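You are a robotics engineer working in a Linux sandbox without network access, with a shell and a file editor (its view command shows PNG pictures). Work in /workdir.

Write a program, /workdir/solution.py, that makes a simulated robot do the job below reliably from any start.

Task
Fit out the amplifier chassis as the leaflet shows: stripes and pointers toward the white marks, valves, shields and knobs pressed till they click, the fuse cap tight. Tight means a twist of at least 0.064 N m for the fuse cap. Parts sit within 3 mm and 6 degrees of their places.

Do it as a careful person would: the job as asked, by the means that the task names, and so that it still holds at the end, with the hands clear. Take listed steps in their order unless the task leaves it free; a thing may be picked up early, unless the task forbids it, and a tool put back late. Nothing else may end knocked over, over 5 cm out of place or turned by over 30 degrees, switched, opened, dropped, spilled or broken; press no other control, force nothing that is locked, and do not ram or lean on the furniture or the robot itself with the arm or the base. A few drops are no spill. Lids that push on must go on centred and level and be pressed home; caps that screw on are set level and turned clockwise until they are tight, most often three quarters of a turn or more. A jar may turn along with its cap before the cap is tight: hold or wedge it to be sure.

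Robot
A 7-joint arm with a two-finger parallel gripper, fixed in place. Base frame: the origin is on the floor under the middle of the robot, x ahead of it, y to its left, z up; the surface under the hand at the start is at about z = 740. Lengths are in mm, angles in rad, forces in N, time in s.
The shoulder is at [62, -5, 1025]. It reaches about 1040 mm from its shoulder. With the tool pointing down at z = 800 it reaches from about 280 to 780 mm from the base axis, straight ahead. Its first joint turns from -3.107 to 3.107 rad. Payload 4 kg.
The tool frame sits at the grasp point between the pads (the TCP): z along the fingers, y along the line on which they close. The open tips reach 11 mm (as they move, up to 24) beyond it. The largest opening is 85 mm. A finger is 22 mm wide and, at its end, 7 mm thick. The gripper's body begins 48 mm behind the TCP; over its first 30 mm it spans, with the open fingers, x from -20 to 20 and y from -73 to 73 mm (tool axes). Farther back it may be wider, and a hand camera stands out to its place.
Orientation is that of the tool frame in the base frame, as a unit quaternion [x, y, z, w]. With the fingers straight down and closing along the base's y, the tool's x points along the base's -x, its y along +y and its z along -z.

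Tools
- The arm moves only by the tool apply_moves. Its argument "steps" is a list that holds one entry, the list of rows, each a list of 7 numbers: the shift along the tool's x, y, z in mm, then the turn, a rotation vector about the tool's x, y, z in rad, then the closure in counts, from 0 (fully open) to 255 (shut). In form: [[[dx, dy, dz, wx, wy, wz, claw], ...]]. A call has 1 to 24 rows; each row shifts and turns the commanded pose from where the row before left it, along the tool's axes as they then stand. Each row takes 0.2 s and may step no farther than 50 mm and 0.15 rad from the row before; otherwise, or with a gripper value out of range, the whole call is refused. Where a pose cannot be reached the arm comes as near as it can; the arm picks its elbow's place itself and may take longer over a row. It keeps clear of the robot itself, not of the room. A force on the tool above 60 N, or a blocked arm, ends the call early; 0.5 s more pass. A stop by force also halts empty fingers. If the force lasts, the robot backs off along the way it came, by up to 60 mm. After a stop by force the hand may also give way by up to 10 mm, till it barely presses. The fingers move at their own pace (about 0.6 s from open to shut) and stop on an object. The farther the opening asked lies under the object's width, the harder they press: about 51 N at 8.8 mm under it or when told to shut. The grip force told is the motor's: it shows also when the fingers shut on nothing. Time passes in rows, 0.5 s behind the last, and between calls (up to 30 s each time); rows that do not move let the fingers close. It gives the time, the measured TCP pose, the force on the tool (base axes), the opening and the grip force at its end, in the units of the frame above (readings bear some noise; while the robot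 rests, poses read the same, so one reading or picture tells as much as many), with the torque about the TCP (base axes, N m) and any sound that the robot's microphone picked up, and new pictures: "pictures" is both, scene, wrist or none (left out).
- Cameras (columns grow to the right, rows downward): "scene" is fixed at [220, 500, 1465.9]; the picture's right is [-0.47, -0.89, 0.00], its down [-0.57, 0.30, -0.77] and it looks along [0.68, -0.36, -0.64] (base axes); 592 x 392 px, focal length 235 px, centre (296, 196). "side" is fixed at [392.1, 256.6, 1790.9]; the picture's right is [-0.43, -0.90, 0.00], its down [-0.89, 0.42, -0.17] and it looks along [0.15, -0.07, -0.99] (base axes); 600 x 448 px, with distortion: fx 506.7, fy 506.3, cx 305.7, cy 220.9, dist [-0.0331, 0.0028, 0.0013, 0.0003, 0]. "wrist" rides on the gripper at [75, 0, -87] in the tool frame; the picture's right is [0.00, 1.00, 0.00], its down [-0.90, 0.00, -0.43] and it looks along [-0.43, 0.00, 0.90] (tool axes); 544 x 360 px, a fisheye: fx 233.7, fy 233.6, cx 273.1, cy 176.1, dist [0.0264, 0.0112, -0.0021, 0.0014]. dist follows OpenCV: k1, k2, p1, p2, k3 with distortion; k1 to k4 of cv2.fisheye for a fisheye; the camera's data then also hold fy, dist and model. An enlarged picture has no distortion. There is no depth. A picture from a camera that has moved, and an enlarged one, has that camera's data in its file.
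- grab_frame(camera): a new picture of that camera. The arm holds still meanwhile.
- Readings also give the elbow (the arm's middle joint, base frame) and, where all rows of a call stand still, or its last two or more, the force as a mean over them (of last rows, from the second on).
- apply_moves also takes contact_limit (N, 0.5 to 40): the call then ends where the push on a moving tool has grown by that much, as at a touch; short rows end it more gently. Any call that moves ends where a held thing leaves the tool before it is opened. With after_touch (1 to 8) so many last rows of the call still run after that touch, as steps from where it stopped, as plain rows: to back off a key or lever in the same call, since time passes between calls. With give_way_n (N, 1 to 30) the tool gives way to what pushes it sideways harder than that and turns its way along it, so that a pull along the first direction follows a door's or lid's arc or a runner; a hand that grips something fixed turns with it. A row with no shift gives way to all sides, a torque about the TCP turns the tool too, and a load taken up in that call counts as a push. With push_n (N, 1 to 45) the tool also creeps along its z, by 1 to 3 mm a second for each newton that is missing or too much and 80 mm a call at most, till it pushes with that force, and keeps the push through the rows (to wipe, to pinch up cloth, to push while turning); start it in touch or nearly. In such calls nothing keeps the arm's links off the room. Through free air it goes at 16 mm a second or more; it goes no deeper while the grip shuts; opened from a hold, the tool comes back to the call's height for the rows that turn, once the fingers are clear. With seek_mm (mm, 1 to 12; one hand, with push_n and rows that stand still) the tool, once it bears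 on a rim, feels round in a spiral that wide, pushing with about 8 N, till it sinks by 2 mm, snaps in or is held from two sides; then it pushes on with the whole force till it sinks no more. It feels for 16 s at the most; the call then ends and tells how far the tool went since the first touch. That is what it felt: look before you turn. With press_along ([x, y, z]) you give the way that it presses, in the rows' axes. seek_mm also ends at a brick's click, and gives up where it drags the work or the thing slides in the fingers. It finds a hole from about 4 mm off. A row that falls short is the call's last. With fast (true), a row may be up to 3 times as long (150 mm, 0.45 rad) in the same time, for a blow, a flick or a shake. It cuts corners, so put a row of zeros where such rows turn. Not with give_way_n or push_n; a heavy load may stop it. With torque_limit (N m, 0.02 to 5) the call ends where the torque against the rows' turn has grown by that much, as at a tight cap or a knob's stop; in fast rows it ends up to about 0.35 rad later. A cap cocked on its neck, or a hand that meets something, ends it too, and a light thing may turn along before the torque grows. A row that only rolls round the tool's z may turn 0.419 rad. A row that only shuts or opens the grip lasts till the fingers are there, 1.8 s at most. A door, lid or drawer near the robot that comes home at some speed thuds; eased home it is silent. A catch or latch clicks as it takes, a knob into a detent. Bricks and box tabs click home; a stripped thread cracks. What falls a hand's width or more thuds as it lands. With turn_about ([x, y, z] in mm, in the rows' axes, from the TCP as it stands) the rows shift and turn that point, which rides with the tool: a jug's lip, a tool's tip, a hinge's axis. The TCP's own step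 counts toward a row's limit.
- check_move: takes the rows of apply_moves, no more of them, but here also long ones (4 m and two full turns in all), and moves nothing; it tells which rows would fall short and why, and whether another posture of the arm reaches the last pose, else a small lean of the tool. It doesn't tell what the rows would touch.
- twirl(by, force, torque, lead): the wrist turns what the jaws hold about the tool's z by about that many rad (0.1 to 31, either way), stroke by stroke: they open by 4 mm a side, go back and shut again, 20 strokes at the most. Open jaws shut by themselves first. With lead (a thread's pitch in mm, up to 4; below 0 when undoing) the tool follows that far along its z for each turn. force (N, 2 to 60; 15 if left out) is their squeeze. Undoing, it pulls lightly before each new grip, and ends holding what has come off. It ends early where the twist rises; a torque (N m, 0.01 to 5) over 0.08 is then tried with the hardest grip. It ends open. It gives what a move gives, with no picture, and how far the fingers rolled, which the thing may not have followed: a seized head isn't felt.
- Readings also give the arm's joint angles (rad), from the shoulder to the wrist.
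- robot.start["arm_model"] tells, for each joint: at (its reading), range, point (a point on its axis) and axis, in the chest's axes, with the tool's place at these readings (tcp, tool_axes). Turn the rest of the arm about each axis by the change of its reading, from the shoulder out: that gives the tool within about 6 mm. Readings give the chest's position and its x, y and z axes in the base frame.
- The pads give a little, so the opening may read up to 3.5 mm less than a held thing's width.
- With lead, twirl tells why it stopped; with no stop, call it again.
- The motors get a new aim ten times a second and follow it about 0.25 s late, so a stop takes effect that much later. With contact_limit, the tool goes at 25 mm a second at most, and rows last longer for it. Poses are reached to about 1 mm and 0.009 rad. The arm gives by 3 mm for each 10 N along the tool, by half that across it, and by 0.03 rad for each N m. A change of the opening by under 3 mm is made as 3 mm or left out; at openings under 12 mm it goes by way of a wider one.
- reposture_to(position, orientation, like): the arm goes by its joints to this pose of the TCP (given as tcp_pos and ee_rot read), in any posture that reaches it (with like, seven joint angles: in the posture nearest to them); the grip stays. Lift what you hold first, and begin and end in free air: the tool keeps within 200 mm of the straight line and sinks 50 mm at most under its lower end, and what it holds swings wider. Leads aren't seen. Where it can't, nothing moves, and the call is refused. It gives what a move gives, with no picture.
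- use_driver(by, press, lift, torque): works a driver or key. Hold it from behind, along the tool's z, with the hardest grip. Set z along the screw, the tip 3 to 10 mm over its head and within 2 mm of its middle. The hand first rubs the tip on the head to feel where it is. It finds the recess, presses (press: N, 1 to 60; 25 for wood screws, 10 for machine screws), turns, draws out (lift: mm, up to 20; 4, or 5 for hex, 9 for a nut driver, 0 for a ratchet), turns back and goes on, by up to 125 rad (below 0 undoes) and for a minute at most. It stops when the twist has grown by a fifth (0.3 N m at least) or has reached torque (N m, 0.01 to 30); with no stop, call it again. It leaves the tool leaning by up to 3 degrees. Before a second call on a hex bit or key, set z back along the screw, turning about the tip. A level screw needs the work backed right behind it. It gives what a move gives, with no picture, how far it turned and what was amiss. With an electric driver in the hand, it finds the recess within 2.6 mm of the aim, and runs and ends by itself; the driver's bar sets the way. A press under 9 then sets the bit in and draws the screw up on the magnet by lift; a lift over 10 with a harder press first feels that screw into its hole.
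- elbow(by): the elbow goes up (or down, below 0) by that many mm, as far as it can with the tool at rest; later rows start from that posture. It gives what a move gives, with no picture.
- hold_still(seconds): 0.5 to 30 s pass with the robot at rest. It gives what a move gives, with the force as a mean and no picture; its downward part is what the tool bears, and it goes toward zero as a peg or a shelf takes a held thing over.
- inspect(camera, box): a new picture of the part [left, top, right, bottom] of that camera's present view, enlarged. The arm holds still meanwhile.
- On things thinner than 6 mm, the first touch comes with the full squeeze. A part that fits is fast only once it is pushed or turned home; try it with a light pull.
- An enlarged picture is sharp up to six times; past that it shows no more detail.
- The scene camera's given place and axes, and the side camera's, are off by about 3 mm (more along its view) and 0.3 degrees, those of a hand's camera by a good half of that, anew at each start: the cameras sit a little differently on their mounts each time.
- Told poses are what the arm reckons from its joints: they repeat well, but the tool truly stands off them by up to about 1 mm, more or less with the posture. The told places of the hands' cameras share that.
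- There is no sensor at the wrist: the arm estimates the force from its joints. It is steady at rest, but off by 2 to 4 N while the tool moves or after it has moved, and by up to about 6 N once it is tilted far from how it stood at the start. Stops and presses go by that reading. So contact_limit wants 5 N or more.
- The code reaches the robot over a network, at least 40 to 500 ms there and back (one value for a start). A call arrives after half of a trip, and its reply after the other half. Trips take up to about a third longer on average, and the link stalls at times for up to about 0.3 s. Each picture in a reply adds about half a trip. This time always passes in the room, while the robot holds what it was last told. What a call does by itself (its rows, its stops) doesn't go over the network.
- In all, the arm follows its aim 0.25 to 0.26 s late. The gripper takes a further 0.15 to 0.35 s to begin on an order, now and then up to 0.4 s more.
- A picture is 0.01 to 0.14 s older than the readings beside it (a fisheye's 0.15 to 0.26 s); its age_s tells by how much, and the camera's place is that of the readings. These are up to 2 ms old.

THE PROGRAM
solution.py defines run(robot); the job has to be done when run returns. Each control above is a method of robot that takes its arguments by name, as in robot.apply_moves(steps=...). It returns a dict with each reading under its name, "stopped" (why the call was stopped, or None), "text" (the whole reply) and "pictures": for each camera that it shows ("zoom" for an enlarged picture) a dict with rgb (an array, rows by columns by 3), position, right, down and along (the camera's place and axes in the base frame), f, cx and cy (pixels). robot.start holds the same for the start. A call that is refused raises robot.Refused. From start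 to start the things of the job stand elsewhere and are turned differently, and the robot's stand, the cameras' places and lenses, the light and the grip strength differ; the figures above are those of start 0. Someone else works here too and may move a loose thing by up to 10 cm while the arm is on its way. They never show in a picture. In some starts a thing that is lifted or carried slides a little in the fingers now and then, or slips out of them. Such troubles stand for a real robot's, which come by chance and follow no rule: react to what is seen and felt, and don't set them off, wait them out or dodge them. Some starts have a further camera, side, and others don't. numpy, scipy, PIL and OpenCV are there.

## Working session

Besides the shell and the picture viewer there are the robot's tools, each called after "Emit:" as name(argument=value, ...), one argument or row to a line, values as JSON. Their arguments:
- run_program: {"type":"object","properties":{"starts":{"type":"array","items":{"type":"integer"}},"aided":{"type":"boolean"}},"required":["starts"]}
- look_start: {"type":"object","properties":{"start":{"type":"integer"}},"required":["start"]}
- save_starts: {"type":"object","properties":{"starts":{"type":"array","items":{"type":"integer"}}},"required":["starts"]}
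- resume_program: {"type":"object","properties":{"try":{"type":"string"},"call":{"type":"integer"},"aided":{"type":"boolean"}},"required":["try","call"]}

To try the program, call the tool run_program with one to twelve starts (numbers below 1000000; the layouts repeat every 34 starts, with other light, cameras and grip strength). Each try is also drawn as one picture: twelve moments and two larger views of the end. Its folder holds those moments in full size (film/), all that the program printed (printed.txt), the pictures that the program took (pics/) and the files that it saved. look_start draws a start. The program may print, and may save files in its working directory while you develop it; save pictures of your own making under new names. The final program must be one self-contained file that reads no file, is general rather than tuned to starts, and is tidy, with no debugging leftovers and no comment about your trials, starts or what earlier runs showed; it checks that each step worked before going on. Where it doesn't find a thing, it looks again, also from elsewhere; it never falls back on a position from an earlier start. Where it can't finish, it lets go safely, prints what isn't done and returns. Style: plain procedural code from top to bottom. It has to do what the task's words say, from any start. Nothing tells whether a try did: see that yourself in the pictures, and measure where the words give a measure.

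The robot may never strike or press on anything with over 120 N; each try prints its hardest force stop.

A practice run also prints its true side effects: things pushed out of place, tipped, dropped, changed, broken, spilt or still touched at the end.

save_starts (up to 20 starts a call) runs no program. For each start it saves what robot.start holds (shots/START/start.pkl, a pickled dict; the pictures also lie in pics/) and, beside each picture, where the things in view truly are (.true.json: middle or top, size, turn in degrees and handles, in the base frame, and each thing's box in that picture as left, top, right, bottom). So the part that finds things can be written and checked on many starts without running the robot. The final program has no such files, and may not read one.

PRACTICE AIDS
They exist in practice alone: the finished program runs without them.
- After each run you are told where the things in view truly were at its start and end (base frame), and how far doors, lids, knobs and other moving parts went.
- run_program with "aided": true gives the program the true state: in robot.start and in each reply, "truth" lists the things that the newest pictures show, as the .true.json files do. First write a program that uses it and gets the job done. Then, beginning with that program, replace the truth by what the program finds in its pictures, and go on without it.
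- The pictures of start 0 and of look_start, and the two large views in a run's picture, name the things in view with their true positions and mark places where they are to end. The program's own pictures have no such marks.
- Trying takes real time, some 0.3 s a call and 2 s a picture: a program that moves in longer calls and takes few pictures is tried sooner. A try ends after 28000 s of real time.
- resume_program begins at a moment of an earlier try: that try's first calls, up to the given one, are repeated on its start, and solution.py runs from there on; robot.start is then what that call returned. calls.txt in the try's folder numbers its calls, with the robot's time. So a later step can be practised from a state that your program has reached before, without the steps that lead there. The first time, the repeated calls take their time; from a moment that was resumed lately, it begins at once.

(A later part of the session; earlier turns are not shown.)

```bash
cd /workdir; cat src/g_find.py
```

```text
# ---------------------------------------------------------------- finding things

def tint_map(views, points, tint):
    """For each point, how much it looks like that tint in the views that show it."""
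    alike, count = 0, 0.3
    for view in views:
        pixels, shown = in_view(view, carry(inverse(view['camera']), points))
        alike, count = alike + shown * likeness(view, pixels, list(TINTS).index(tint)), count + shown
    return alike / count


def edge_map(views, points):
    """For each point, how many edges run near it in the views that show it."""
    busy, count = 0, 0.3
    for view in views:
        if 'busy' not in view:
            view['busy'] = cv2.GaussianBlur(np.linalg.norm(lines_of(view, 2)[0], axis=2) ** 2, (0, 0), 10)
        pixels, shown = in_view(view, carry(inverse(view['camera']), points))
        busy, count = busy + shown * np.minimum(sample(view['busy'], pixels), 0.1) * 10, count + shown
    return busy / count


def plot(centre, reach, pitch, z):
    """A square of points around the centre, and its shape."""
    steps = np.arange(-reach, reach + 1, pitch)
    return grid(centre[0] + steps, centre[1] + steps, [z]), (len(steps), len(steps))


def find_fixture(kind, views, centre, reach):
    """The pose of the chassis, rack, board or leaflet, or None."""
    level, pitch = {'chassis': (DECK, 14), 'rack': (20, 10), 'board': (8, 10), 'leaflet': (43, 12)}[kind]
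    points, shape = plot(centre, reach, pitch, state['table'] + level)
    heat = ndimage.uniform_filter(tint_map(views, points, MAIN_TINT[kind]).reshape(shape), 3 if kind == 'leaflet' else 9).ravel()
    spot = carry(SHEET, [134, 49, 0]) if kind == 'leaflet' else (kind != 'chassis') * level * Z
    seeds = pose(points[np.argsort(-heat)[:500], None], spin(np.arange(0, 360, 8) * DEG)).reshape(-1, 4, 4) @ pose(-spot)
    seeds = seeds[np.argsort(-sum(colour_response(view, kind, seeds)[0].mean(1) for view in views))[:4000]]
    best = sift(kind, seeds, views, 7.0, 1.5, 60, freedom_of((10, 10, 1), (0, 0, 0.1)))[:1]
    return best[0], merit_of(kind, best, views, 1.5)[0]


def map_table(views):
    """Notes the table top's outline, and the cloth on it as a thing to keep off."""
    points, shape = plot(state['chassis']['pose'][:3, 3], 800, 10, state['table'])
    bare = ndimage.binary_opening(tint_map(views, points, 'table').reshape(shape) > 0.4, iterations=2)
    labels = ndimage.label(bare | (ground_under(points) > state['table'] + 1).reshape(shape))[0].ravel()
    state['outline'] = cv2.convexHull(points[labels == labels[len(labels) // 2], :2].astype(np.float32))[:, 0]
    state['bare'] = points[bare.ravel() & (inside_table(points) > 60)]
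    cloth = ndimage.binary_opening(tint_map(views, points + 20 * Z, 'teal').reshape(shape) > 0.4)
    labels, count = ndimage.label(cloth & (ground_under(points) < state['table'] + 1).reshape(shape))
    for label in range(1, count + 1):
        if np.sum(labels == label) > 60:
            middle, size, angle = cv2.minAreaRect(points[labels.ravel() == label, :2].astype(np.float32))
            state['cloths'].append(dict(kind='cloth', pose=pose([*middle, state['table']], spin(angle * DEG)),
                                        solids=[block(-size[0] / 2, size[0] / 2, -size[1] / 2, size[1] / 2, 0, 33)]))
    state['things'] += state['cloths']


def inside_table(points):
    """How far the points are from the table's edge."""
    corners = state['outline']
    sides = unit(np.roll(corners, -1, 0) - corners)
    offsets = points[..., None, :2] - corners
    return (sides[:, 0] * offsets[..., 1] - sides[:, 1] * offsets[..., 0]).min(-1)


def ground_under(points):
    """The height of what lies under these points."""
    fixed = [solid for name in ('chassis', 'rack', 'board') for solid in solids_of(state[name])]
    above = points * (1, 1, 0) + 2000 * Z
    return np.maximum(2000 - first_hit(above, np.broadcast_to(-Z, above.shape), fixed), state['table'])


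def plausible(part, poses):
    """Near 1 for poses in which the part stands in a hole or on a seat, or rests on something without sinking into it."""
    kind, points = part['kind'], skin(part['kind'])
    gaps = clearance(poses, points, np.zeros(len(points)), scene_solids(part), worst=-20)
    for place in homes(kind) + [seat_pose(seat) for seat in state['seats'] if seat['kind'] == kind]:
        foot = (inverse(place) @ poses)[:, :3, 3]
        gaps[(np.hypot(foot[:, 0], foot[:, 1]) < 5) & (foot[:, 2] > -4) & (foot[:, 2] < 12) & (poses[:, 2, 2] > 0.9)] = 0
    on_its_head = (kind in VALVES) & (poses[:, 2, 2] < -0.45)
    return (1 - 0.3 * on_its_head) / (1 + (np.maximum(abs(gaps) - 2.5, 0) / 4) ** 2)


def homes(kind):
    """The holes in which a part of this kind can stand."""
    fixture, holes, z = {'rectifier': ('rack', BIG_HOLES, 9), 'power': ('rack', BIG_HOLES, 9), 'preamp': ('rack', SMALL_HOLES, 13),
                         'fuse': ('board', [FUSE_BLOCK], 8)}.get(kind, ('rack', [], 0))
    return [state[fixture]['pose'] @ pose([*at, z]) for at in holes]


def is_taken(kind, place):
    middle = carry(place, middle_of(kind))
    return any(distance(middle, solid) < 2 for part in located() for solid in solids_of(part))


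def located():
    return [part for part in state['parts'] if part['pose'] is not None and part is not state['held']]


def centre_of(part):
    return carry(part['pose'], middle_of(part['kind']))


def search(part, views, centre, reach, count):
    """The likeliest poses of parts of this one's kind around the centre, with their merit, the best first."""
    kind, found = part['kind'], []
    small = kind in ('cap', 'knob', 'fuse')
    for home in homes(kind):
        fitted = refine(kind, home[None], views, [1.5, 1, 1, 0.7], freedom_of(1.5, 0.03))
        found.append(((6 if kind == 'fuse' else 1.5) * merit_of(kind, fitted, views, 0.7)[0], fitted[0]))
    axes = bearings(kind, 36 * DEG) if kind in ('cap', 'knob') else np.r_[axes_from(Z, heading(np.arange(24) * 15 * DEG)), [np.eye(3)]]
    seeds = resting_seeds(kind, views, centre, reach, axes, SOLIDS[kind][kind in VALVES][1][0])
    if kind == 'shield':
        seeds = np.r_[seeds, resting_seeds(kind, views, centre, reach, spin(np.array([0, np.pi]), X), LENGTH[kind])]
    blur = 1.8 if small else 2.5
    merit, middles = merit_of(kind, seeds, views, blur, 3), carry(seeds, middle_of(kind))
    for _ in range(count):
        if not np.any(merit > 0):
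            break
        gap = np.linalg.norm(middles - middles[np.argmax(merit)], axis=1)
        near = np.flatnonzero(gap < 30)
        near = seeds[near[np.argsort(-merit[near])[:400]]]
        merit[gap < 22] = 0
        best = sift(kind, near, views, blur, 0.7, 40, freedom_of((4, 4, 0.7), (0.05, 0.05, 0.2)))
        if not small:
            best = np.r_[best, sift(kind, leaning(kind, near[:30]), views, blur, 0.7, 40, freedom_of(3, 0.15))]
        worth = merit_of(kind, best, views, 0.7) * plausible(part, best)
        found.append((worth.max(), best[np.argmax(worth)]))
    return sorted(found, key=lambda entry: -entry[0])


def resting_seeds(kind, views, centre, reach, axes, level):
    """Poses with these axes that rest on the ground wherever the views show the part's tint that high above it."""
    points, shape = plot(centre, reach, 4 if LENGTH[kind] < 40 else 5, 0)
    ground = ground_under(points)
    points[:, 2] = ground + level
    heat = np.maximum(tint_map(views, points, MAIN_TINT[kind]), 0.5 * (kind == 'fuse'))
    heat = ndimage.uniform_filter(heat.reshape(shape), 2 if kind == 'fuse' else 3).ravel() * edge_map(views, points)
    heat *= (inside_table(points) > 10) & (ground < state['table'] + DECK + 25)
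    for solid in scene_solids(state['chassis'], state['rack'], state['board'], *state['cloths'])[1:]:
        heat[distance(points, solid) < 2] = 0
    hottest = np.argsort(-heat)[:min({'cap': 500, 'knob': 200}.get(kind, 2500), np.sum(heat > 0.08))]
    anchor = 21 * Z if kind in STRIPED else middle_of(kind)
    rest = -((skin(kind) - anchor) @ axes[:, 2].T).min(0)
    return pose((points[hottest] - level * Z)[:, None] + rest[:, None] * Z, axes).reshape(-1, 4, 4) @ pose(-anchor)


def leaning(kind, poses):
    """The poses with either end propped up by various amounts."""
    propped = []
    for end, angle in grid((0, LENGTH[kind]), np.array([12, 25, 40]) * DEG):
        pivots, hinges = carry(poses, end * Z), unit(np.cross(poses[:, :3, 2], Z) + 1e-3 * X)
        propped.append(pose(pivots, turn((-angle if end else angle) * hinges)) @ pose(-pivots) @ poses)
    return np.concatenate(propped)


def lose(part, near):
    part.update(pose=None, hint=np.r_[near[:2], state['table']], hunts=0, marked=False, seat=None)


def close_fit(part, views):
    """The pose near the part's rough one that suits the close views best, and its merit."""
    kind, rough = part['kind'], part['pose']
    middle, freedom = middle_of(kind), freedom_of(4, 0.2)
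    seeds = pose(carry(rough, middle) + grid(*[(-2, 2)] * 3)[:, None], bearings(kind, (30 if kind == 'knob' else 15) * DEG))
    best = sift(kind, seeds.reshape(-1, 4, 4) @ pose(-middle), views, 2.0, 0.4, 100, freedom)[:2]
    shifts = pose(np.linspace(-0.25, 0.25, 11)[:, None] * LENGTH[kind] * Z)
    for place in (best[0], rough):
        for way in (place, end_for_end(kind, place)):
            best = np.r_[best, sift(kind, way @ shifts, views, 1.3, 0.4, 11, freedom)[:2]]
    merit = merit_of(kind, best, views, 0.4) * (0.4 + 0.6 * plausible(part, best))
    return best[np.argmax(merit)], merit.max()


def close_views(part, count):
    place = part['pose']
    return look_round(carry(place, skin(part['kind'])[::3]), 220, LENGTH[part['kind']] + 50, count, 38 * DEG,
                      scene_solids(part)[1:], 1.5 * abs(WAYS[:, :2] @ place[:2, 2]))


def examine(part):
    """Measures the part's pose from close by. Tells whether it is there."""
    kind, views, expected = part['kind'], [], centre_of(part)
    for _ in range(3):
        rough = centre_of(part)
        views = views[-2:] + close_views(part, 3)
        if len(views) < 2:
            break
        cover(views, scene_solids(part)[1:])
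        part['pose'], merit = close_fit(part, views)
        note('examine', kind, merit, part['pose'], views)
        if merit > SURE[kind] and np.linalg.norm(centre_of(part) - rough) < 14:
            part['marked'] = kind in STRIPED and stands(part) and read_stripe(part, views)
            if kind in MOUTHS:
                read_ends(part, views)
            return True
        if merit < 0.7 * SURE[kind]:
            break
    lose(part, expected)
    return False


def end_for_end(kind, place):
    return place @ pose(LENGTH[kind] * Z, spin(np.pi, Y))


def mouth_sign(view, kind, place):
    """How plainly the view shows the round opening that marks one end of a shield or cap, and how well it sees that end."""
    radius, z = MOUTHS[kind]
    places = place @ pose(grid(*[(-0.5, 0, 0.5)] * 2, np.arange(-1.2, 1.3, 0.4)))
    response, shown, *_ = edge_response(view, kind, places, 0.3, [0], edges=ring(radius, z))
    facing = unit(carry(inverse(place), view['camera'][:3, 3]) - z * Z)[2] * (1 if z else -1)
    return (response[0] * shown).sum(1).max() / max(shown.sum(1).max(), 1), facing * (shown.mean() > 0.6)


def read_ends(part, views):
    """Makes sure which way round a shield or cap lies, by the opening at one of its ends."""
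    kind, others = part['kind'], scene_solids(part)[1:]
    ways = [part['pose'], end_for_end(kind, part['pose'])]
    for looks in range(4):
        signs, facing = np.array([[mouth_sign(view, kind, way) for view in views] for way in ways]).transpose(2, 0, 1)
        lead = ((signs - 0.52) * np.clip(facing - 0.15, 0, 0.5)).sum(1) @ (1, -1)
        note('ends', lead, signs.ravel(), facing.ravel())
        if abs(lead) > 0.14 or looks == 3:
            break
        ends = [carry(way, ring(*MOUTHS[kind])[::4, :3]) for way in ways]
        wishes = [outlooks(end, others, views, 48 * DEG) + 5 * WAYS @ unit(end.mean(0) - centre_of(part)) for end in ends]
        view = look(centre_of(part), 220, LENGTH[kind] + 50, np.max(wishes, 0))
        if view is not None:
            cover([view], others)
            views.append(view)
    if lead < 0:
        part['pose'] = refine(kind, ways[1][None], views, [0.7, 0.5, 0.4], freedom_of(1, 0.02))[0]


def stripe_signs(view, place):
    """For each bearing round a big valve's base, how much the view shows a crisp light stripe there."""
    out = heading(np.arange(144) * 2.5 * DEG)
    points = carry(place, 16.1 * out + np.arange(14, 30, 1.5)[:, None, None] * Z)
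    pixels, shown = in_view(view, carry(inverse(view['camera']), points))
    facing = out @ unit(carry(inverse(place), view['camera'][:3, 3]) * (1, 1, 0)) * (shown.mean(0) > 0.45)
    light = np.sum(np.log(sample(view['rgb'], pixels)[..., 2] + 10) * shown, 0) / np.maximum(shown.sum(0), 1)
    signs = []
    for side in (1, -1):
        inner, rim, outer, beyond = (np.roll(light, side * steps) for steps in (2, 4, 5, 7))
        signs.append(2 * inner - rim - outer - abs(light - inner) - abs(outer - beyond))
    return np.maximum(np.minimum(*signs), 0) * (facing > 0.35), facing


def read_stripe(part, views):
    """Turns a standing big valve's pose to where its stripe is. Tells whether the stripe was seen."""
    others, out = scene_solids(part)[1:], heading(np.arange(144) * 2.5 * DEG)
    tried = np.zeros(len(out), bool)
    for looks in range(5):
        signs, facing = np.array([stripe_signs(view, part['pose']) for view in views]).transpose(1, 0, 2)
        total = (signs ** 2 * np.maximum(facing, 0) ** 2).sum(0)
        peak = np.argmax(total)
        note('stripe', signs[:, peak], facing[:, peak])
        plain = (signs[:, peak] > 0.85) & (facing[:, peak] > (0.55 if tried[peak] else 0.75))
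        if plain.any() or np.sum(signs[:, peak] > 0.8) > 1:
            way = (total * (out @ out[peak] > 0.99)) @ out
            part['pose'] = part['pose'] @ pose(axes=spin(np.arctan2(way[0], -way[1])))
            return True
        if signs[:, peak].max() < 0.6 or tried[peak]:
            seen = ndimage.uniform_filter1d(np.maximum(facing.max(0), 0), 15, mode='wrap') + tried
            peak = np.argmin(seen)
            if seen[peak] > 0.8 or looks == 4:
                break
        tried |= out @ out[peak] > 0.7
        spots = carry(part['pose'], 17 * out[peak] + np.arange(14, 31, 4)[:, None] * Z)
        wish = outlooks(spots, others, views, 48 * DEG) + 5 * WAYS @ (part['pose'][:3, :3] @ out[peak])
        view = look(centre_of(part), 220, LENGTH[part['kind']] + 50, wish)
        if view is not None:
            cover([view], others)
            views.append(view)
    return False


def still_there(thing, views, least):
    """The thing's pose, drawn onto the views, if they show it about where it was; else None."""
    kind, place = thing['kind'], thing['pose'][None]
    if not views:
        return None
    cover(views, scene_solids(thing)[1:])
    fitted = refine(kind, place, views, [1.5, 1, 0.7, 0.5, 0.5], freedom_of(1.2, 0.015))
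    moved = np.linalg.norm(carry(fitted[0], skin(kind)) - carry(place[0], skin(kind)), axis=1).max()
    merit = merit_of(kind, fitted, views, 0.7)[0]
    note('still there', kind, merit, moved, fitted[0], views)
    return fitted[0] if merit > least and moved < 3.5 else None


def drawn_onto(fixture, views):
    return refine(fixture['kind'], fixture['pose'][None], views, [4, 3, 2, 1.4, 1, 0.7, 0.7], freedom_of((4, 4, 0.1), (0, 0, 0.03)))


def relocate(fixture):
    """Finds a fixture anew that seems to have been shifted."""
    kind, place = fixture['kind'], fixture['pose']
    views = look_round(carry(place, grid((-90, 90), (-60, 60), [22])), 450, 560, 4, 22 * DEG, [])
    cover(views, [])
    if len(views) > 1:
        poses = np.r_[drawn_onto(fixture, views), [find_fixture(kind, views, place[:3, 3], 200)[0]]]
        merit = merit_of(kind, poses, views, 1.5) * (1.2, 1)
        note('relocate', kind, merit, inverse(place) @ poses[np.argmax(merit)], poses[np.argmax(merit)], views)
        if merit.max() > 0.15:
            fixture['pose'] = shifted(poses[np.argmax(merit)], (place - poses[np.argmax(merit)])[2, 3] * Z)
    if kind == 'chassis':
        calibrate_on_chassis()


def refit(fixture, views):
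    """Follows a fixture that may have been shifted, if the views show enough of it."""
    cover(views, scene_solids(fixture)[1:])
    if agreement(fixture['kind'], fixture['pose'][None], views, 1.0)[2][0] > 0.8:
        fitted = drawn_onto(fixture, views)
        merit = merit_of(fixture['kind'], fitted, views, 1.0)[0]
        note('refit', fixture['kind'], merit, inverse(fixture['pose']) @ fitted[0])
        if merit > 0.2:
            fixture['pose'] = fitted[0]
        else:
            relocate(fixture)


def sweep(centre, reach, kinds):
    """Looks over an area: checks what is known to be there, and finds missing parts of these kinds."""
    spots = plot(centre, 0.6 * reach, 0.3 * reach, state['table'] + 10)[0]
    spots[:, 2] = ground_under(spots) + 10
    views = look_round(spots, 160 + 1.2 * reach, 2 * reach + 30, 4, 27 * DEG, scene_solids()[1:])
    if len(views) < 2:
        return
    for name in ('rack', 'board'):
        refit(state[name], views)
    note('sweep', 'chassis', np.round(centre), reach, state['chassis']['pose'], views)
    for part in located():
        if part['seat'] is None and np.linalg.norm((centre_of(part) - centre)[:2]) < reach:
            if still_there(part, views, 0.6 * LIKELY[part['kind']]) is None:
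                lose(part, centre_of(part))
    for kind in kinds:
        missing = [part for part in state['parts'] if part['kind'] == kind and part['pose'] is None]
        if not missing:
            continue
        cover(views, scene_solids()[1:])
        for merit, place in search(missing[0], views, centre, 1.3 * reach, len(missing) + 3):
            if missing and merit > 0.6 * LIKELY[kind] and not is_taken(kind, place): note('candidate', kind, merit, carry(place, middle_of(kind)))
            if missing and merit > LIKELY[kind] and not is_taken(kind, place):
                part, before = missing[0], dict(missing[0])
                part['pose'] = place
                if examine(part):
                    missing.pop(0)
                else:
                    part.update(before)


def hunt(part):
    """Looks for a missing part at the next place: where it was, then farther and farther off."""
    tiles = plot(part['hint'], 880, 220, state['table'])[0]
    tiles = tiles[(inside_table(tiles) > -30) & (np.linalg.norm((tiles - state['shoulder'])[:, :2], axis=1) < 1000)]
    places = [(part['hint'], reach) for reach in ((55, 120) if part['kind'] == 'fuse' and part['moves'] else (120, 220))]
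    places += [(tile, 150) for tile in tiles[np.argsort(np.linalg.norm(tiles - part['hint'], axis=1))]]
    part['hunts'] += 1
    if part['hunts'] > len(places):
        return False
    sweep(*places[part['hunts'] - 1], list(SURE) if part['hunts'] < 3 else [part['kind']])
    return True


def survey():
    """Finds the fixtures and the table, calibrates the hand's camera on the chassis, and finds the parts."""
    scene = state['robot'].start['pictures']['scene']
    views = [dict(make_view(scene, 85), tool=pose(-1000 * Z))]
    state['grey'] = table_grey(views)
    cover(views, [])
    chassis, merit = find_fixture('chassis', views, 600 * X, 600)
    if merit < 0.15:
        chassis = pose([600, 0, state['table'] + DECK], spin(-np.pi / 2))
    move(shifted(state['tool'], max(state['table'] + 340 - state['tool'][2, 3], 0) * Z))
    views = []
    for targets in ([(0, 170), (-280, 0), (280, 0), (0, -140)], [(-200, 200), (200, 200), (-380, -150), (380, -150), (0, 0)]):
        for target in targets:
            point = carry(chassis, [*target, -DECK])
            view = look(point, 500, 700, -3 * angle_between(WAYS, Z - 0.4 * chassis[:3, 1] * (target[1] > 0)))
            views += [view] * (view is not None)
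        if views and find_fixtures(views, chassis[:3, 3]):
            break
    else:
        raise Trouble('the chassis, rack, board and leaflet were not all found')
    map_table(views)
    state['headroom'] = 70
    calibrate_on_chassis()
    for name, offset, reach, kinds in (('rack', (40, 0, 0), 135, VALVES), ('board', (0, 0, 0), 190, ('cap', 'knob', 'shield', 'fuse'))):
        centre = carry(state[name]['pose'], [0, 0, 0])
        centre += offset[0] * unit((state['chassis']['pose'][:3, 3] - centre) * (1, 1, 0))
        for part in state['parts']:
            if part['kind'] in kinds:
                lose(part, centre)
        if ONLY and not set(kinds) & set(ONLY): continue
        sweep(centre, reach, kinds)


def find_fixtures(views, centre):
    state['grey'] = table_grey(views)
    for name in FIXTURES:
        state[name]['pose'] = None
    for name, reach in zip(FIXTURES, (400, 520, 480, 480)):
        cover(views, scene_solids()[1:])
        place, merit = find_fixture(name, views, centre, reach)
        note('fixture', name, merit, place)
        if merit < 0.13:
            return False
        state[name]['pose'] = shifted(place, (state['table'] + DECK * (name == 'chassis') - place[2, 3]) * Z)
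    cover(views, scene_solids()[1:])
    return True


def calibrate_on_chassis():
    chassis, views = state['chassis'], []
    seated = [part for part in located() if part['seat'] is not None]
    for part in seated:
        part['pose'] = seat_pose(part['seat'])
    for _ in range(3):
        for x, toward in ((-80, (-0.5, 0, 1)), (80, (0.5, 0, 1)), (0, (0, -0.6, 1))):
            wish = -4 * angle_between(WAYS, chassis['pose'][:3, :3] @ toward)
            view = look(carry(chassis['pose'], x * X), 290, 230, wish)
            views += [view] * (view is not None)
        cover(views, [solid for part in seated for solid in solids_of(part)])
        if calibrate(chassis, views) >= 3:
            break
    rise = chassis['pose'][2, 3] - DECK - state['table']
    note('calibrated', len(views), chassis['pose'], state['eye_fix'][:3, 3])
    state['table'] += rise
    state['bare'][:, 2] += rise
    for thing in state['things']:
        if thing is not chassis and thing['pose'] is not None:
            thing['pose'] = shifted(thing['pose'], rise * Z) if thing.get('seat') is None else seat_pose(thing['seat'])


STRIPED = ('rectifier', 'power')
MOUTHS = dict(shield=(5.75, 65), cap=(6.5, 0))
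FIXTURES = ('chassis', 'leaflet', 'rack', 'board')
# the merit from which a part is likely there in wide views, and surely there in close views
LIKELY = dict(cap=0.2, knob=0.17, rectifier=0.2, power=0.17, shield=0.2, preamp=0.1, fuse=0.13)
SURE = dict(cap=0.28, knob=0.28, rectifier=0.17, power=0.16, shield=0.27, preamp=0.16, fuse=0.28)
```

```bash
cd /workdir; cat src/h_plan.py
```

```text
# ---------------------------------------------------------------- choosing grasps

# lines on a part along which the pads can bear: both ends, the way they close, the width there, and a preference
HOLDS = {
    'rectifier': [((0, 0, 58), (0, 0, 75), X, 38.4, 0), ((0, 0, 11), (0, 0, 32), X, 31.4, 0)],
    'power': [((0, 0, 35), (0, 0, 77), X, 28.6, 0), ((0, 0, 11), (0, 0, 32), X, 31.4, -0.2)],
    'preamp': [((0, 0, 9), (0, 0, 49), X, 20.8, 0), ((-4, 0, 30.5), (4, 0, 30.5), Z, 61, -1.5)],
    'shield': [((0, 0, 0), (0, 0, 64), X, 27.4, 0), ((-10, 0, 32.5), (10, 0, 32.5), Z, 65, -0.7)],
    'fuse': [((0, 0, 20), (0, 0, 32), X, 6.3, 0), ((0, 0, 0), (0, 0, 20), X, 6.3, -1)],
    'cap': [((0, 0, 0), (0, 0, 17), X, 18.3, 0), ((-7, 0, 9), (7, 0, 9), Z, 18, -0.5)],
    'knob': [((0, -3.8, 17), (0, 11.9, 17), X, 9.4, 1.0), ((0, 0, 4), (0, 0, 12.5), X, 15.6, 0),
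             ((0, -3.35, 12.5), (0, -3.35, 20), Y, 30.5, -0.2), ((0, 0, 0), (0, 0, 3.1), X, 21, -0.6),
             ((0, -4, 10), (0, 9, 10), Z, 20, -0.3)],
}
ROLLS = spin(np.arange(24) * 15 * DEG)


def hold_options(kind, a, b, across, width):
    """Tool poses (in the part's frame) that put the pads on a line, and how firmly each holds."""
    a, b = np.array(a, float), np.array(b, float)
    length, along, tip = np.linalg.norm(b - a), unit(b - a), tip_reach(width)
    normal = np.cross(across, along)
    leans = np.arange(0, 360 if kind == 'knob' else 181, 15) * DEG
    lean, flip, bite, slide = grid(leans, (1, -1), (1.8 if kind == 'fuse' else 2.5, 4.5, 7.5, 11, 16), np.arange(-16, length + 16)).T
    inward = np.where(np.sin(lean) < -0.01, -1, 1)[:, None] * normal
    axes = axes_from(flip[:, None] * across, np.sin(lean)[:, None] * normal - np.cos(lean)[:, None] * along)
    tools = pose(a + slide[:, None] * along + (bite - 11 * abs(np.cos(lean)))[:, None] * inward - tip * axes[:, :, 2], axes)
    stations = np.arange(0.25, length, 0.5)
    local = carry(inverse(tools), a + stations[:, None] * along)
    touch = (abs(local[..., 0]) < 10.5) & (local[..., 2] < tip - 0.5) & (local[..., 2] > tip - 35)
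    contact = touch.sum(1) / 2
    centres, radii, is_end = hand_spheres(width + 3)
    good = np.flatnonzero((contact >= min(9, 0.8 * length, 0.5 * width)) & ((abs(np.sin(lean)) > 0.1) | (bite == 11)))
    good = good[clearance(tools[good], centres, radii + 2.5 * ~is_end, SOLIDS[kind]) > 0.3]
    firm = np.minimum(contact, 24) / 20 + np.minimum(bite, 9) / 8
    leading = np.where(np.cos(lean) > -0.01, np.argmax(touch, 1), np.argmax(touch[:, ::-1], 1)) / 2
    bucket = np.c_[lean, flip, bite, (leading + 0.1) // max(length / 4, 2.5)]
    good = good[np.argsort(-firm[good] + 0.001 * abs(slide[good] - length / 2), kind='stable')]
    good = good[np.unique(bucket[good], axis=0, return_index=True)[1]]
    return tools[good], firm[good]


def side_view(kind, grips):
    """How far off its axis the hand's camera sees a part that is held like this."""
    rays = carry(inverse(grips), state['eye'][:3, 3]) - 0.3 * LENGTH[kind] * Z
    return np.arccos(abs(unit(rays)[..., 2]))


def grasps(kind):
    """All the grasps of a kind of part, in rows that differ by a roll about its axis: tool poses, holds, widths and worth."""
    if kind not in state['grasps']:
        options = [hold_options(kind, *hold[:4]) for hold in HOLDS[kind]]
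        tools = pose(axes=ROLLS[:1 if kind == 'knob' else None, None]) @ np.concatenate([T for T, _ in options])
        hold = np.concatenate([np.full(len(T), i) for i, (T, _) in enumerate(options)])
        width, liking = np.array([entry[3:] for entry in HOLDS[kind]])[hold].T
        blind = (LENGTH[kind] > 30) * np.clip((42 * DEG - side_view(kind, inverse(tools[0]))) / (24 * DEG), 0, 1)
        state['grasps'][kind] = dict(tool=tools, hold=hold, width=width, worth=np.concatenate([f for _, f in options]) + liking - blind)
    return state['grasps'][kind]


def hand_room(tools, width, solids):
    """The least gap around the hand at these poses and on its way to them."""
    centres, radii, is_end = hand_spheres(width)
    behind = np.vstack([(centres - back * Z)[is_end | (centres[:, 0] > 40)] for back in (20, 45)])
    sizes = radii + 3.0 * ~is_end
    return clearance(tools, np.vstack([centres, behind]), np.r_[sizes, np.tile(sizes[is_end | (centres[:, 0] > 40)], 2)],
                     solids, 6.0, 0.0)


def grasp_merit(kind, place, solids, rise, wanted=True):
    """For each grasp of a part at that place, how good it is there: 0 at best, -inf where the hand or the arm can't be."""
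    table = grasps(kind)
    tools = place @ table['tool']
    merit = np.where((tools[..., 2, 2] < 0.1) & wanted, 0.0, -np.inf)
    for width in np.unique(table['width']):
        for spare, weight in ((0, 0.15), (5, 0.15), (12, 0.06)):
            some = np.isfinite(merit) & (table['width'] == width)
            gaps = hand_room(tools[some], min(width + spare, 85), solids)
            merit[some] += np.where((gaps > 0.8) | (spare > 5), weight * (np.maximum(gaps, -3) - 6), -np.inf)
    some = np.isfinite(merit)
    merit[some] += best_joints(tools[some], solids, rise)[1]
    return merit


def variants(kind, place, merit, free):
    """The place and the grasps' merit there, for each roll about the part's axis if that is free."""
    if not free or kind == 'knob':
        return [(place, merit)]
    return [(place @ pose(axes=roll), np.roll(merit, -k, 0)) for k, roll in enumerate(ROLLS)]


def seat_options(kind, seat, solids):
    merit = grasp_merit(kind, seat, solids, ENTRY[kind] + 30)
    merit -= angle_between(-grasps(kind)['tool'][..., :3, 2], Z) * (0.9 if kind in ('knob', 'cap', 'fuse') else 0.5)
    return variants(kind, seat, merit, kind not in KEYED)


def free_spots(near, count):
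    """Bare places on the table, within easy reach, where a part can be put down."""
    points = state['bare']
    room = np.min([distance(points + 5 * Z, solid) for solid in scene_solids()[1:]], 0)
    room = np.minimum(room, inside_table(points) - 20)
    cost = (np.linalg.norm(points - near, axis=1) + 4 * np.maximum(abs(np.linalg.norm((points - state['shoulder'])[:, :2], axis=1) - 490) - 70, 0)
            + 8 * np.maximum(130 - room, 0))
    spots = []
    while len(spots) < count and np.isfinite(cost).any():
        spots.append(points[np.argmin(cost)])
        cost[np.linalg.norm(points - spots[-1], axis=1) < 130] = np.inf
    return spots


def resting_options(kind, spot, solids, lying):
    """The ways a part can be put down at a spot, upright or lying: its pose and each grasp's merit there."""
    if lying:
        ways = [R @ spin(side * LYING[kind], Y) for R in ROLLS[::2] for side in ((1, -1) if kind == 'knob' else (1,))]
    else:
        ways = {'knob': ROLLS[::2], 'fuse': []}.get(kind, ROLLS[:1])
    options = []
    for R in ways:
        place = pose(spot - (skin(kind) @ R.T)[:, 2].min() * Z - R @ middle_of(kind) * (1, 1, 0), R)
        options += variants(kind, place, grasp_merit(kind, place, solids, 50), True)
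    return options


def best_move(start, options, bonus=0):
    """The best grasp that suits both the start and one of the options: merit, grasp and place."""
    merits = np.array([(start + merit).max() for _, merit in options]) + bonus
    place, merit = options[np.argmax(merits)]
    return merits.max(), np.unravel_index(np.argmax(start + merit), start.shape), place


def is_open(seat, part):
    """Whether no other loose part is in the way at the seat."""
    points = carry(seat_pose(seat), skin(seat['kind']))
    return all(distance(points, solid).min() > 1 for other in located() if other is not part and other['seat'] is None
               for solid in solids_of(other))


def plan_move(part, seats, direct):
    """How to grasp the part and where to take it, as (merit, grasp, place, seat); the seat is None on the way to one."""
    kind, solids = part['kind'], scene_solids(part)
    worth, unread = grasps(kind)['worth'], kind in STRIPED and not part['marked']
    seats = [seat for seat in seats if seat['kind'] == kind and is_open(seat, part)]
    if direct and (unread or not seats):
        return None
    start = grasp_merit(kind, part['pose'], solids, 50) + worth - part['mishaps'] * state['dice'].random(len(worth))
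    if not np.isfinite(start).any():
        return None
    ends = [seat_options(kind, seat_pose(seat), solids) for seat in seats]
    if direct:
        moves = [(*best_move(start, options), seat) for options, seat in zip(ends, seats)]
        best = max(moves, key=lambda entry: entry[0])
        return best if np.isfinite(best[0]) else None
    spots = free_spots(part['pose'][:3, 3], 2)
    rests = [option for spot in spots for option in resting_options(kind, spot, solids, False)]
    onward = np.max([merit for options in ends for _, merit in options], 0) if ends and not unread else 0
    for stage in range(3):
        if stage == 1:
            rests += [option for spot in spots for option in resting_options(kind, spot, solids, True)]
        if rests:
            bonus = np.array([(merit + onward + worth).max() for _, merit in rests])
            if unread and stage < 2:
                bonus[[place[2, 2] < 0.9 for place, _ in rests]] = -np.inf
            best = best_move(start, rests, bonus)
            if np.isfinite(best[0]):
                return (*best, None)
            if stage:
                onward = np.max([merit + extra for (_, merit), extra in zip(rests, bonus)], 0)
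    return None


def tip_poses(points, yaw):
    """Tool poses, upright or leaning, that put the lowest edge of the shut finger tips at the points; and their merit."""
    lean, bearing, roll = grid(np.array([0, 14, 28, 42]) * DEG, np.arange(8) * 45 * DEG, np.arange(12) * 30 * DEG)[7 * 12:].T
    axes = turn(lean[:, None] * heading(yaw + bearing)) @ spin(yaw + roll) @ spin(np.pi, X)
    edge = np.c_[-np.clip(10 * axes[:, 2, :2], -1, 1) * (10.5, 6.5), np.full(len(axes), tip_reach(0))]
    tools = pose(points[:, None] - (axes @ edge[..., None])[..., 0], axes)
    return tools, np.broadcast_to(-1.5 * lean - 0.7 * abs(np.sin(2 * roll)), tools.shape[:2]).copy()


def push_ways(part, fixed):
    """Directions and distances that bring a wedged part into the open, the best first."""
    points, middle = skin(part['kind']), centre_of(part)
    ways = heading(np.arange(48) * 7.5 * DEG) @ state['chassis']['pose'][:3, :3].T
    lengths, foot = np.arange(0, 170, 10), carry(part['pose'], points)[:, 2].min()
    shifts = ways[:, None] * lengths[:, None]
    gaps = clearance(shifted(part['pose'], shifts.reshape(-1, 3) + 3 * Z), points, np.zeros(len(points)), fixed[1:], 5.0, -20)
    gaps, ends = gaps.reshape(48, -1), middle + shifts
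    tall = [solid for solid in scene_solids(part)[1:] if distance(np.r_[solid[0][:2, 3], foot + 3], solid) < 0 or solid[0][2, 3] > foot]
    room = sum(np.minimum(np.min([distance(ends + up * Z, solid) for solid in tall], 0) / enough, 1) for up, enough in ((0, 50), (50, 80)))
    cost = 0.35 * lengths - 100 * room + 0.6 * np.maximum(np.linalg.norm((ends - state['shoulder'])[..., :2], axis=-1) - 660, 0)
    cost += 15 * part['mishaps'] * state['dice'].random((48, 1))
    cost[(np.minimum.accumulate(gaps, 1) < min(gaps[0, 0], 0) - 2) | (lengths < 20) | (inside_table(ends + 80 * ways[:, None]) < 0)] = np.inf
    return [(ways[i], lengths[np.argmin(cost[i])]) for i in np.argsort(cost.min(1)) if np.isfinite(cost[i].min())]


def plan_push(part):
    """Where the shut fingers start, and the shift that pushes a wedged part into the open; or None."""
    solids, own, middle = scene_solids(), solids_of(part), centre_of(part)
    fixed = scene_solids(*[other for other in located() if other['seat'] is None and not stands(other)], part)
    points = carry(part['pose'], skin(part['kind'])) - middle
    centres, radii, is_end = hand_spheres(0)
    for way, length in push_ways(part, fixed)[:24]:
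        across = np.cross(Z, way)
        back, side, up = grid((17, 32, 60), (0, 0.3, -0.3, 0.6, -0.6), (2.5, 6, 11)).T
        level = middle + (side * (points @ across).max())[:, None] * across
        touch = level + (first_hit(level - 150 * way, np.tile(way, (len(level), 1)), own).clip(0, 150) - 150)[:, None] * way
        starts = touch - back[:, None] * way
        starts[:, 2] = middle[2] + np.minimum(points[:, 2].min() + up, -1)
        tools, merit = tip_poses(starts, np.arctan2(way[1], way[0]))
        travels = np.repeat(back + length - 9, tools.shape[1])
        tools, merit = tools.reshape(-1, 4, 4), (merit - (2 * abs(side) + back / 50 + up / 15)[:, None]).ravel()
        gaps = hand_room(tools, 0, solids)
        for share in np.linspace(1, 0.1, 10):
            some = np.flatnonzero(gaps > 1.2)
            along = shifted(tools[some], share * travels[some, None] * way)
            gaps[some] = np.minimum(gaps[some], clearance(along, centres, radii + 3.0 * ~is_end, fixed, 6.0, 0.0))
        some = np.flatnonzero(gaps > 1.2)
        joints, ease = best_joints(tools[some], solids, 30)
        for i in np.argsort(-(merit[some] + 0.25 * gaps[some] + ease))[:min(np.isfinite(ease).sum(), 40)]:
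            postures, slack = joints_like(shifted(tools[some[i]], travels[some[i]] * way), joints[i])
            if slack[0] > 0.06 and abs(postures[0] - joints[i]).max() < 1:
                return tools[some[i]], travels[some[i]] * way
    return None


def stands(part):
    return abs(part['pose'][2, 2]) > 0.97


def seat_pose(seat):
    return state['chassis']['pose'] @ pose([*seat['at'], {'fuse': 2, 'cap': 20}.get(seat['kind'], 0)])


KEYED = ('rectifier', 'power', 'knob')
# the heights of a part's foot at which it meets its seat, and below which it has found its way in
ENTRY = dict(rectifier=12, power=12, preamp=8, shield=61, fuse=18, cap=11, knob=14)
ENTERED = dict(rectifier=8, power=8, preamp=5.7, shield=5.7, fuse=8, cap=4.5, knob=9)
LYING = dict(rectifier=87 * DEG, power=91.5 * DEG, preamp=90 * DEG, shield=90 * DEG, fuse=90 * DEG, cap=90 * DEG, knob=102 * DEG)
```

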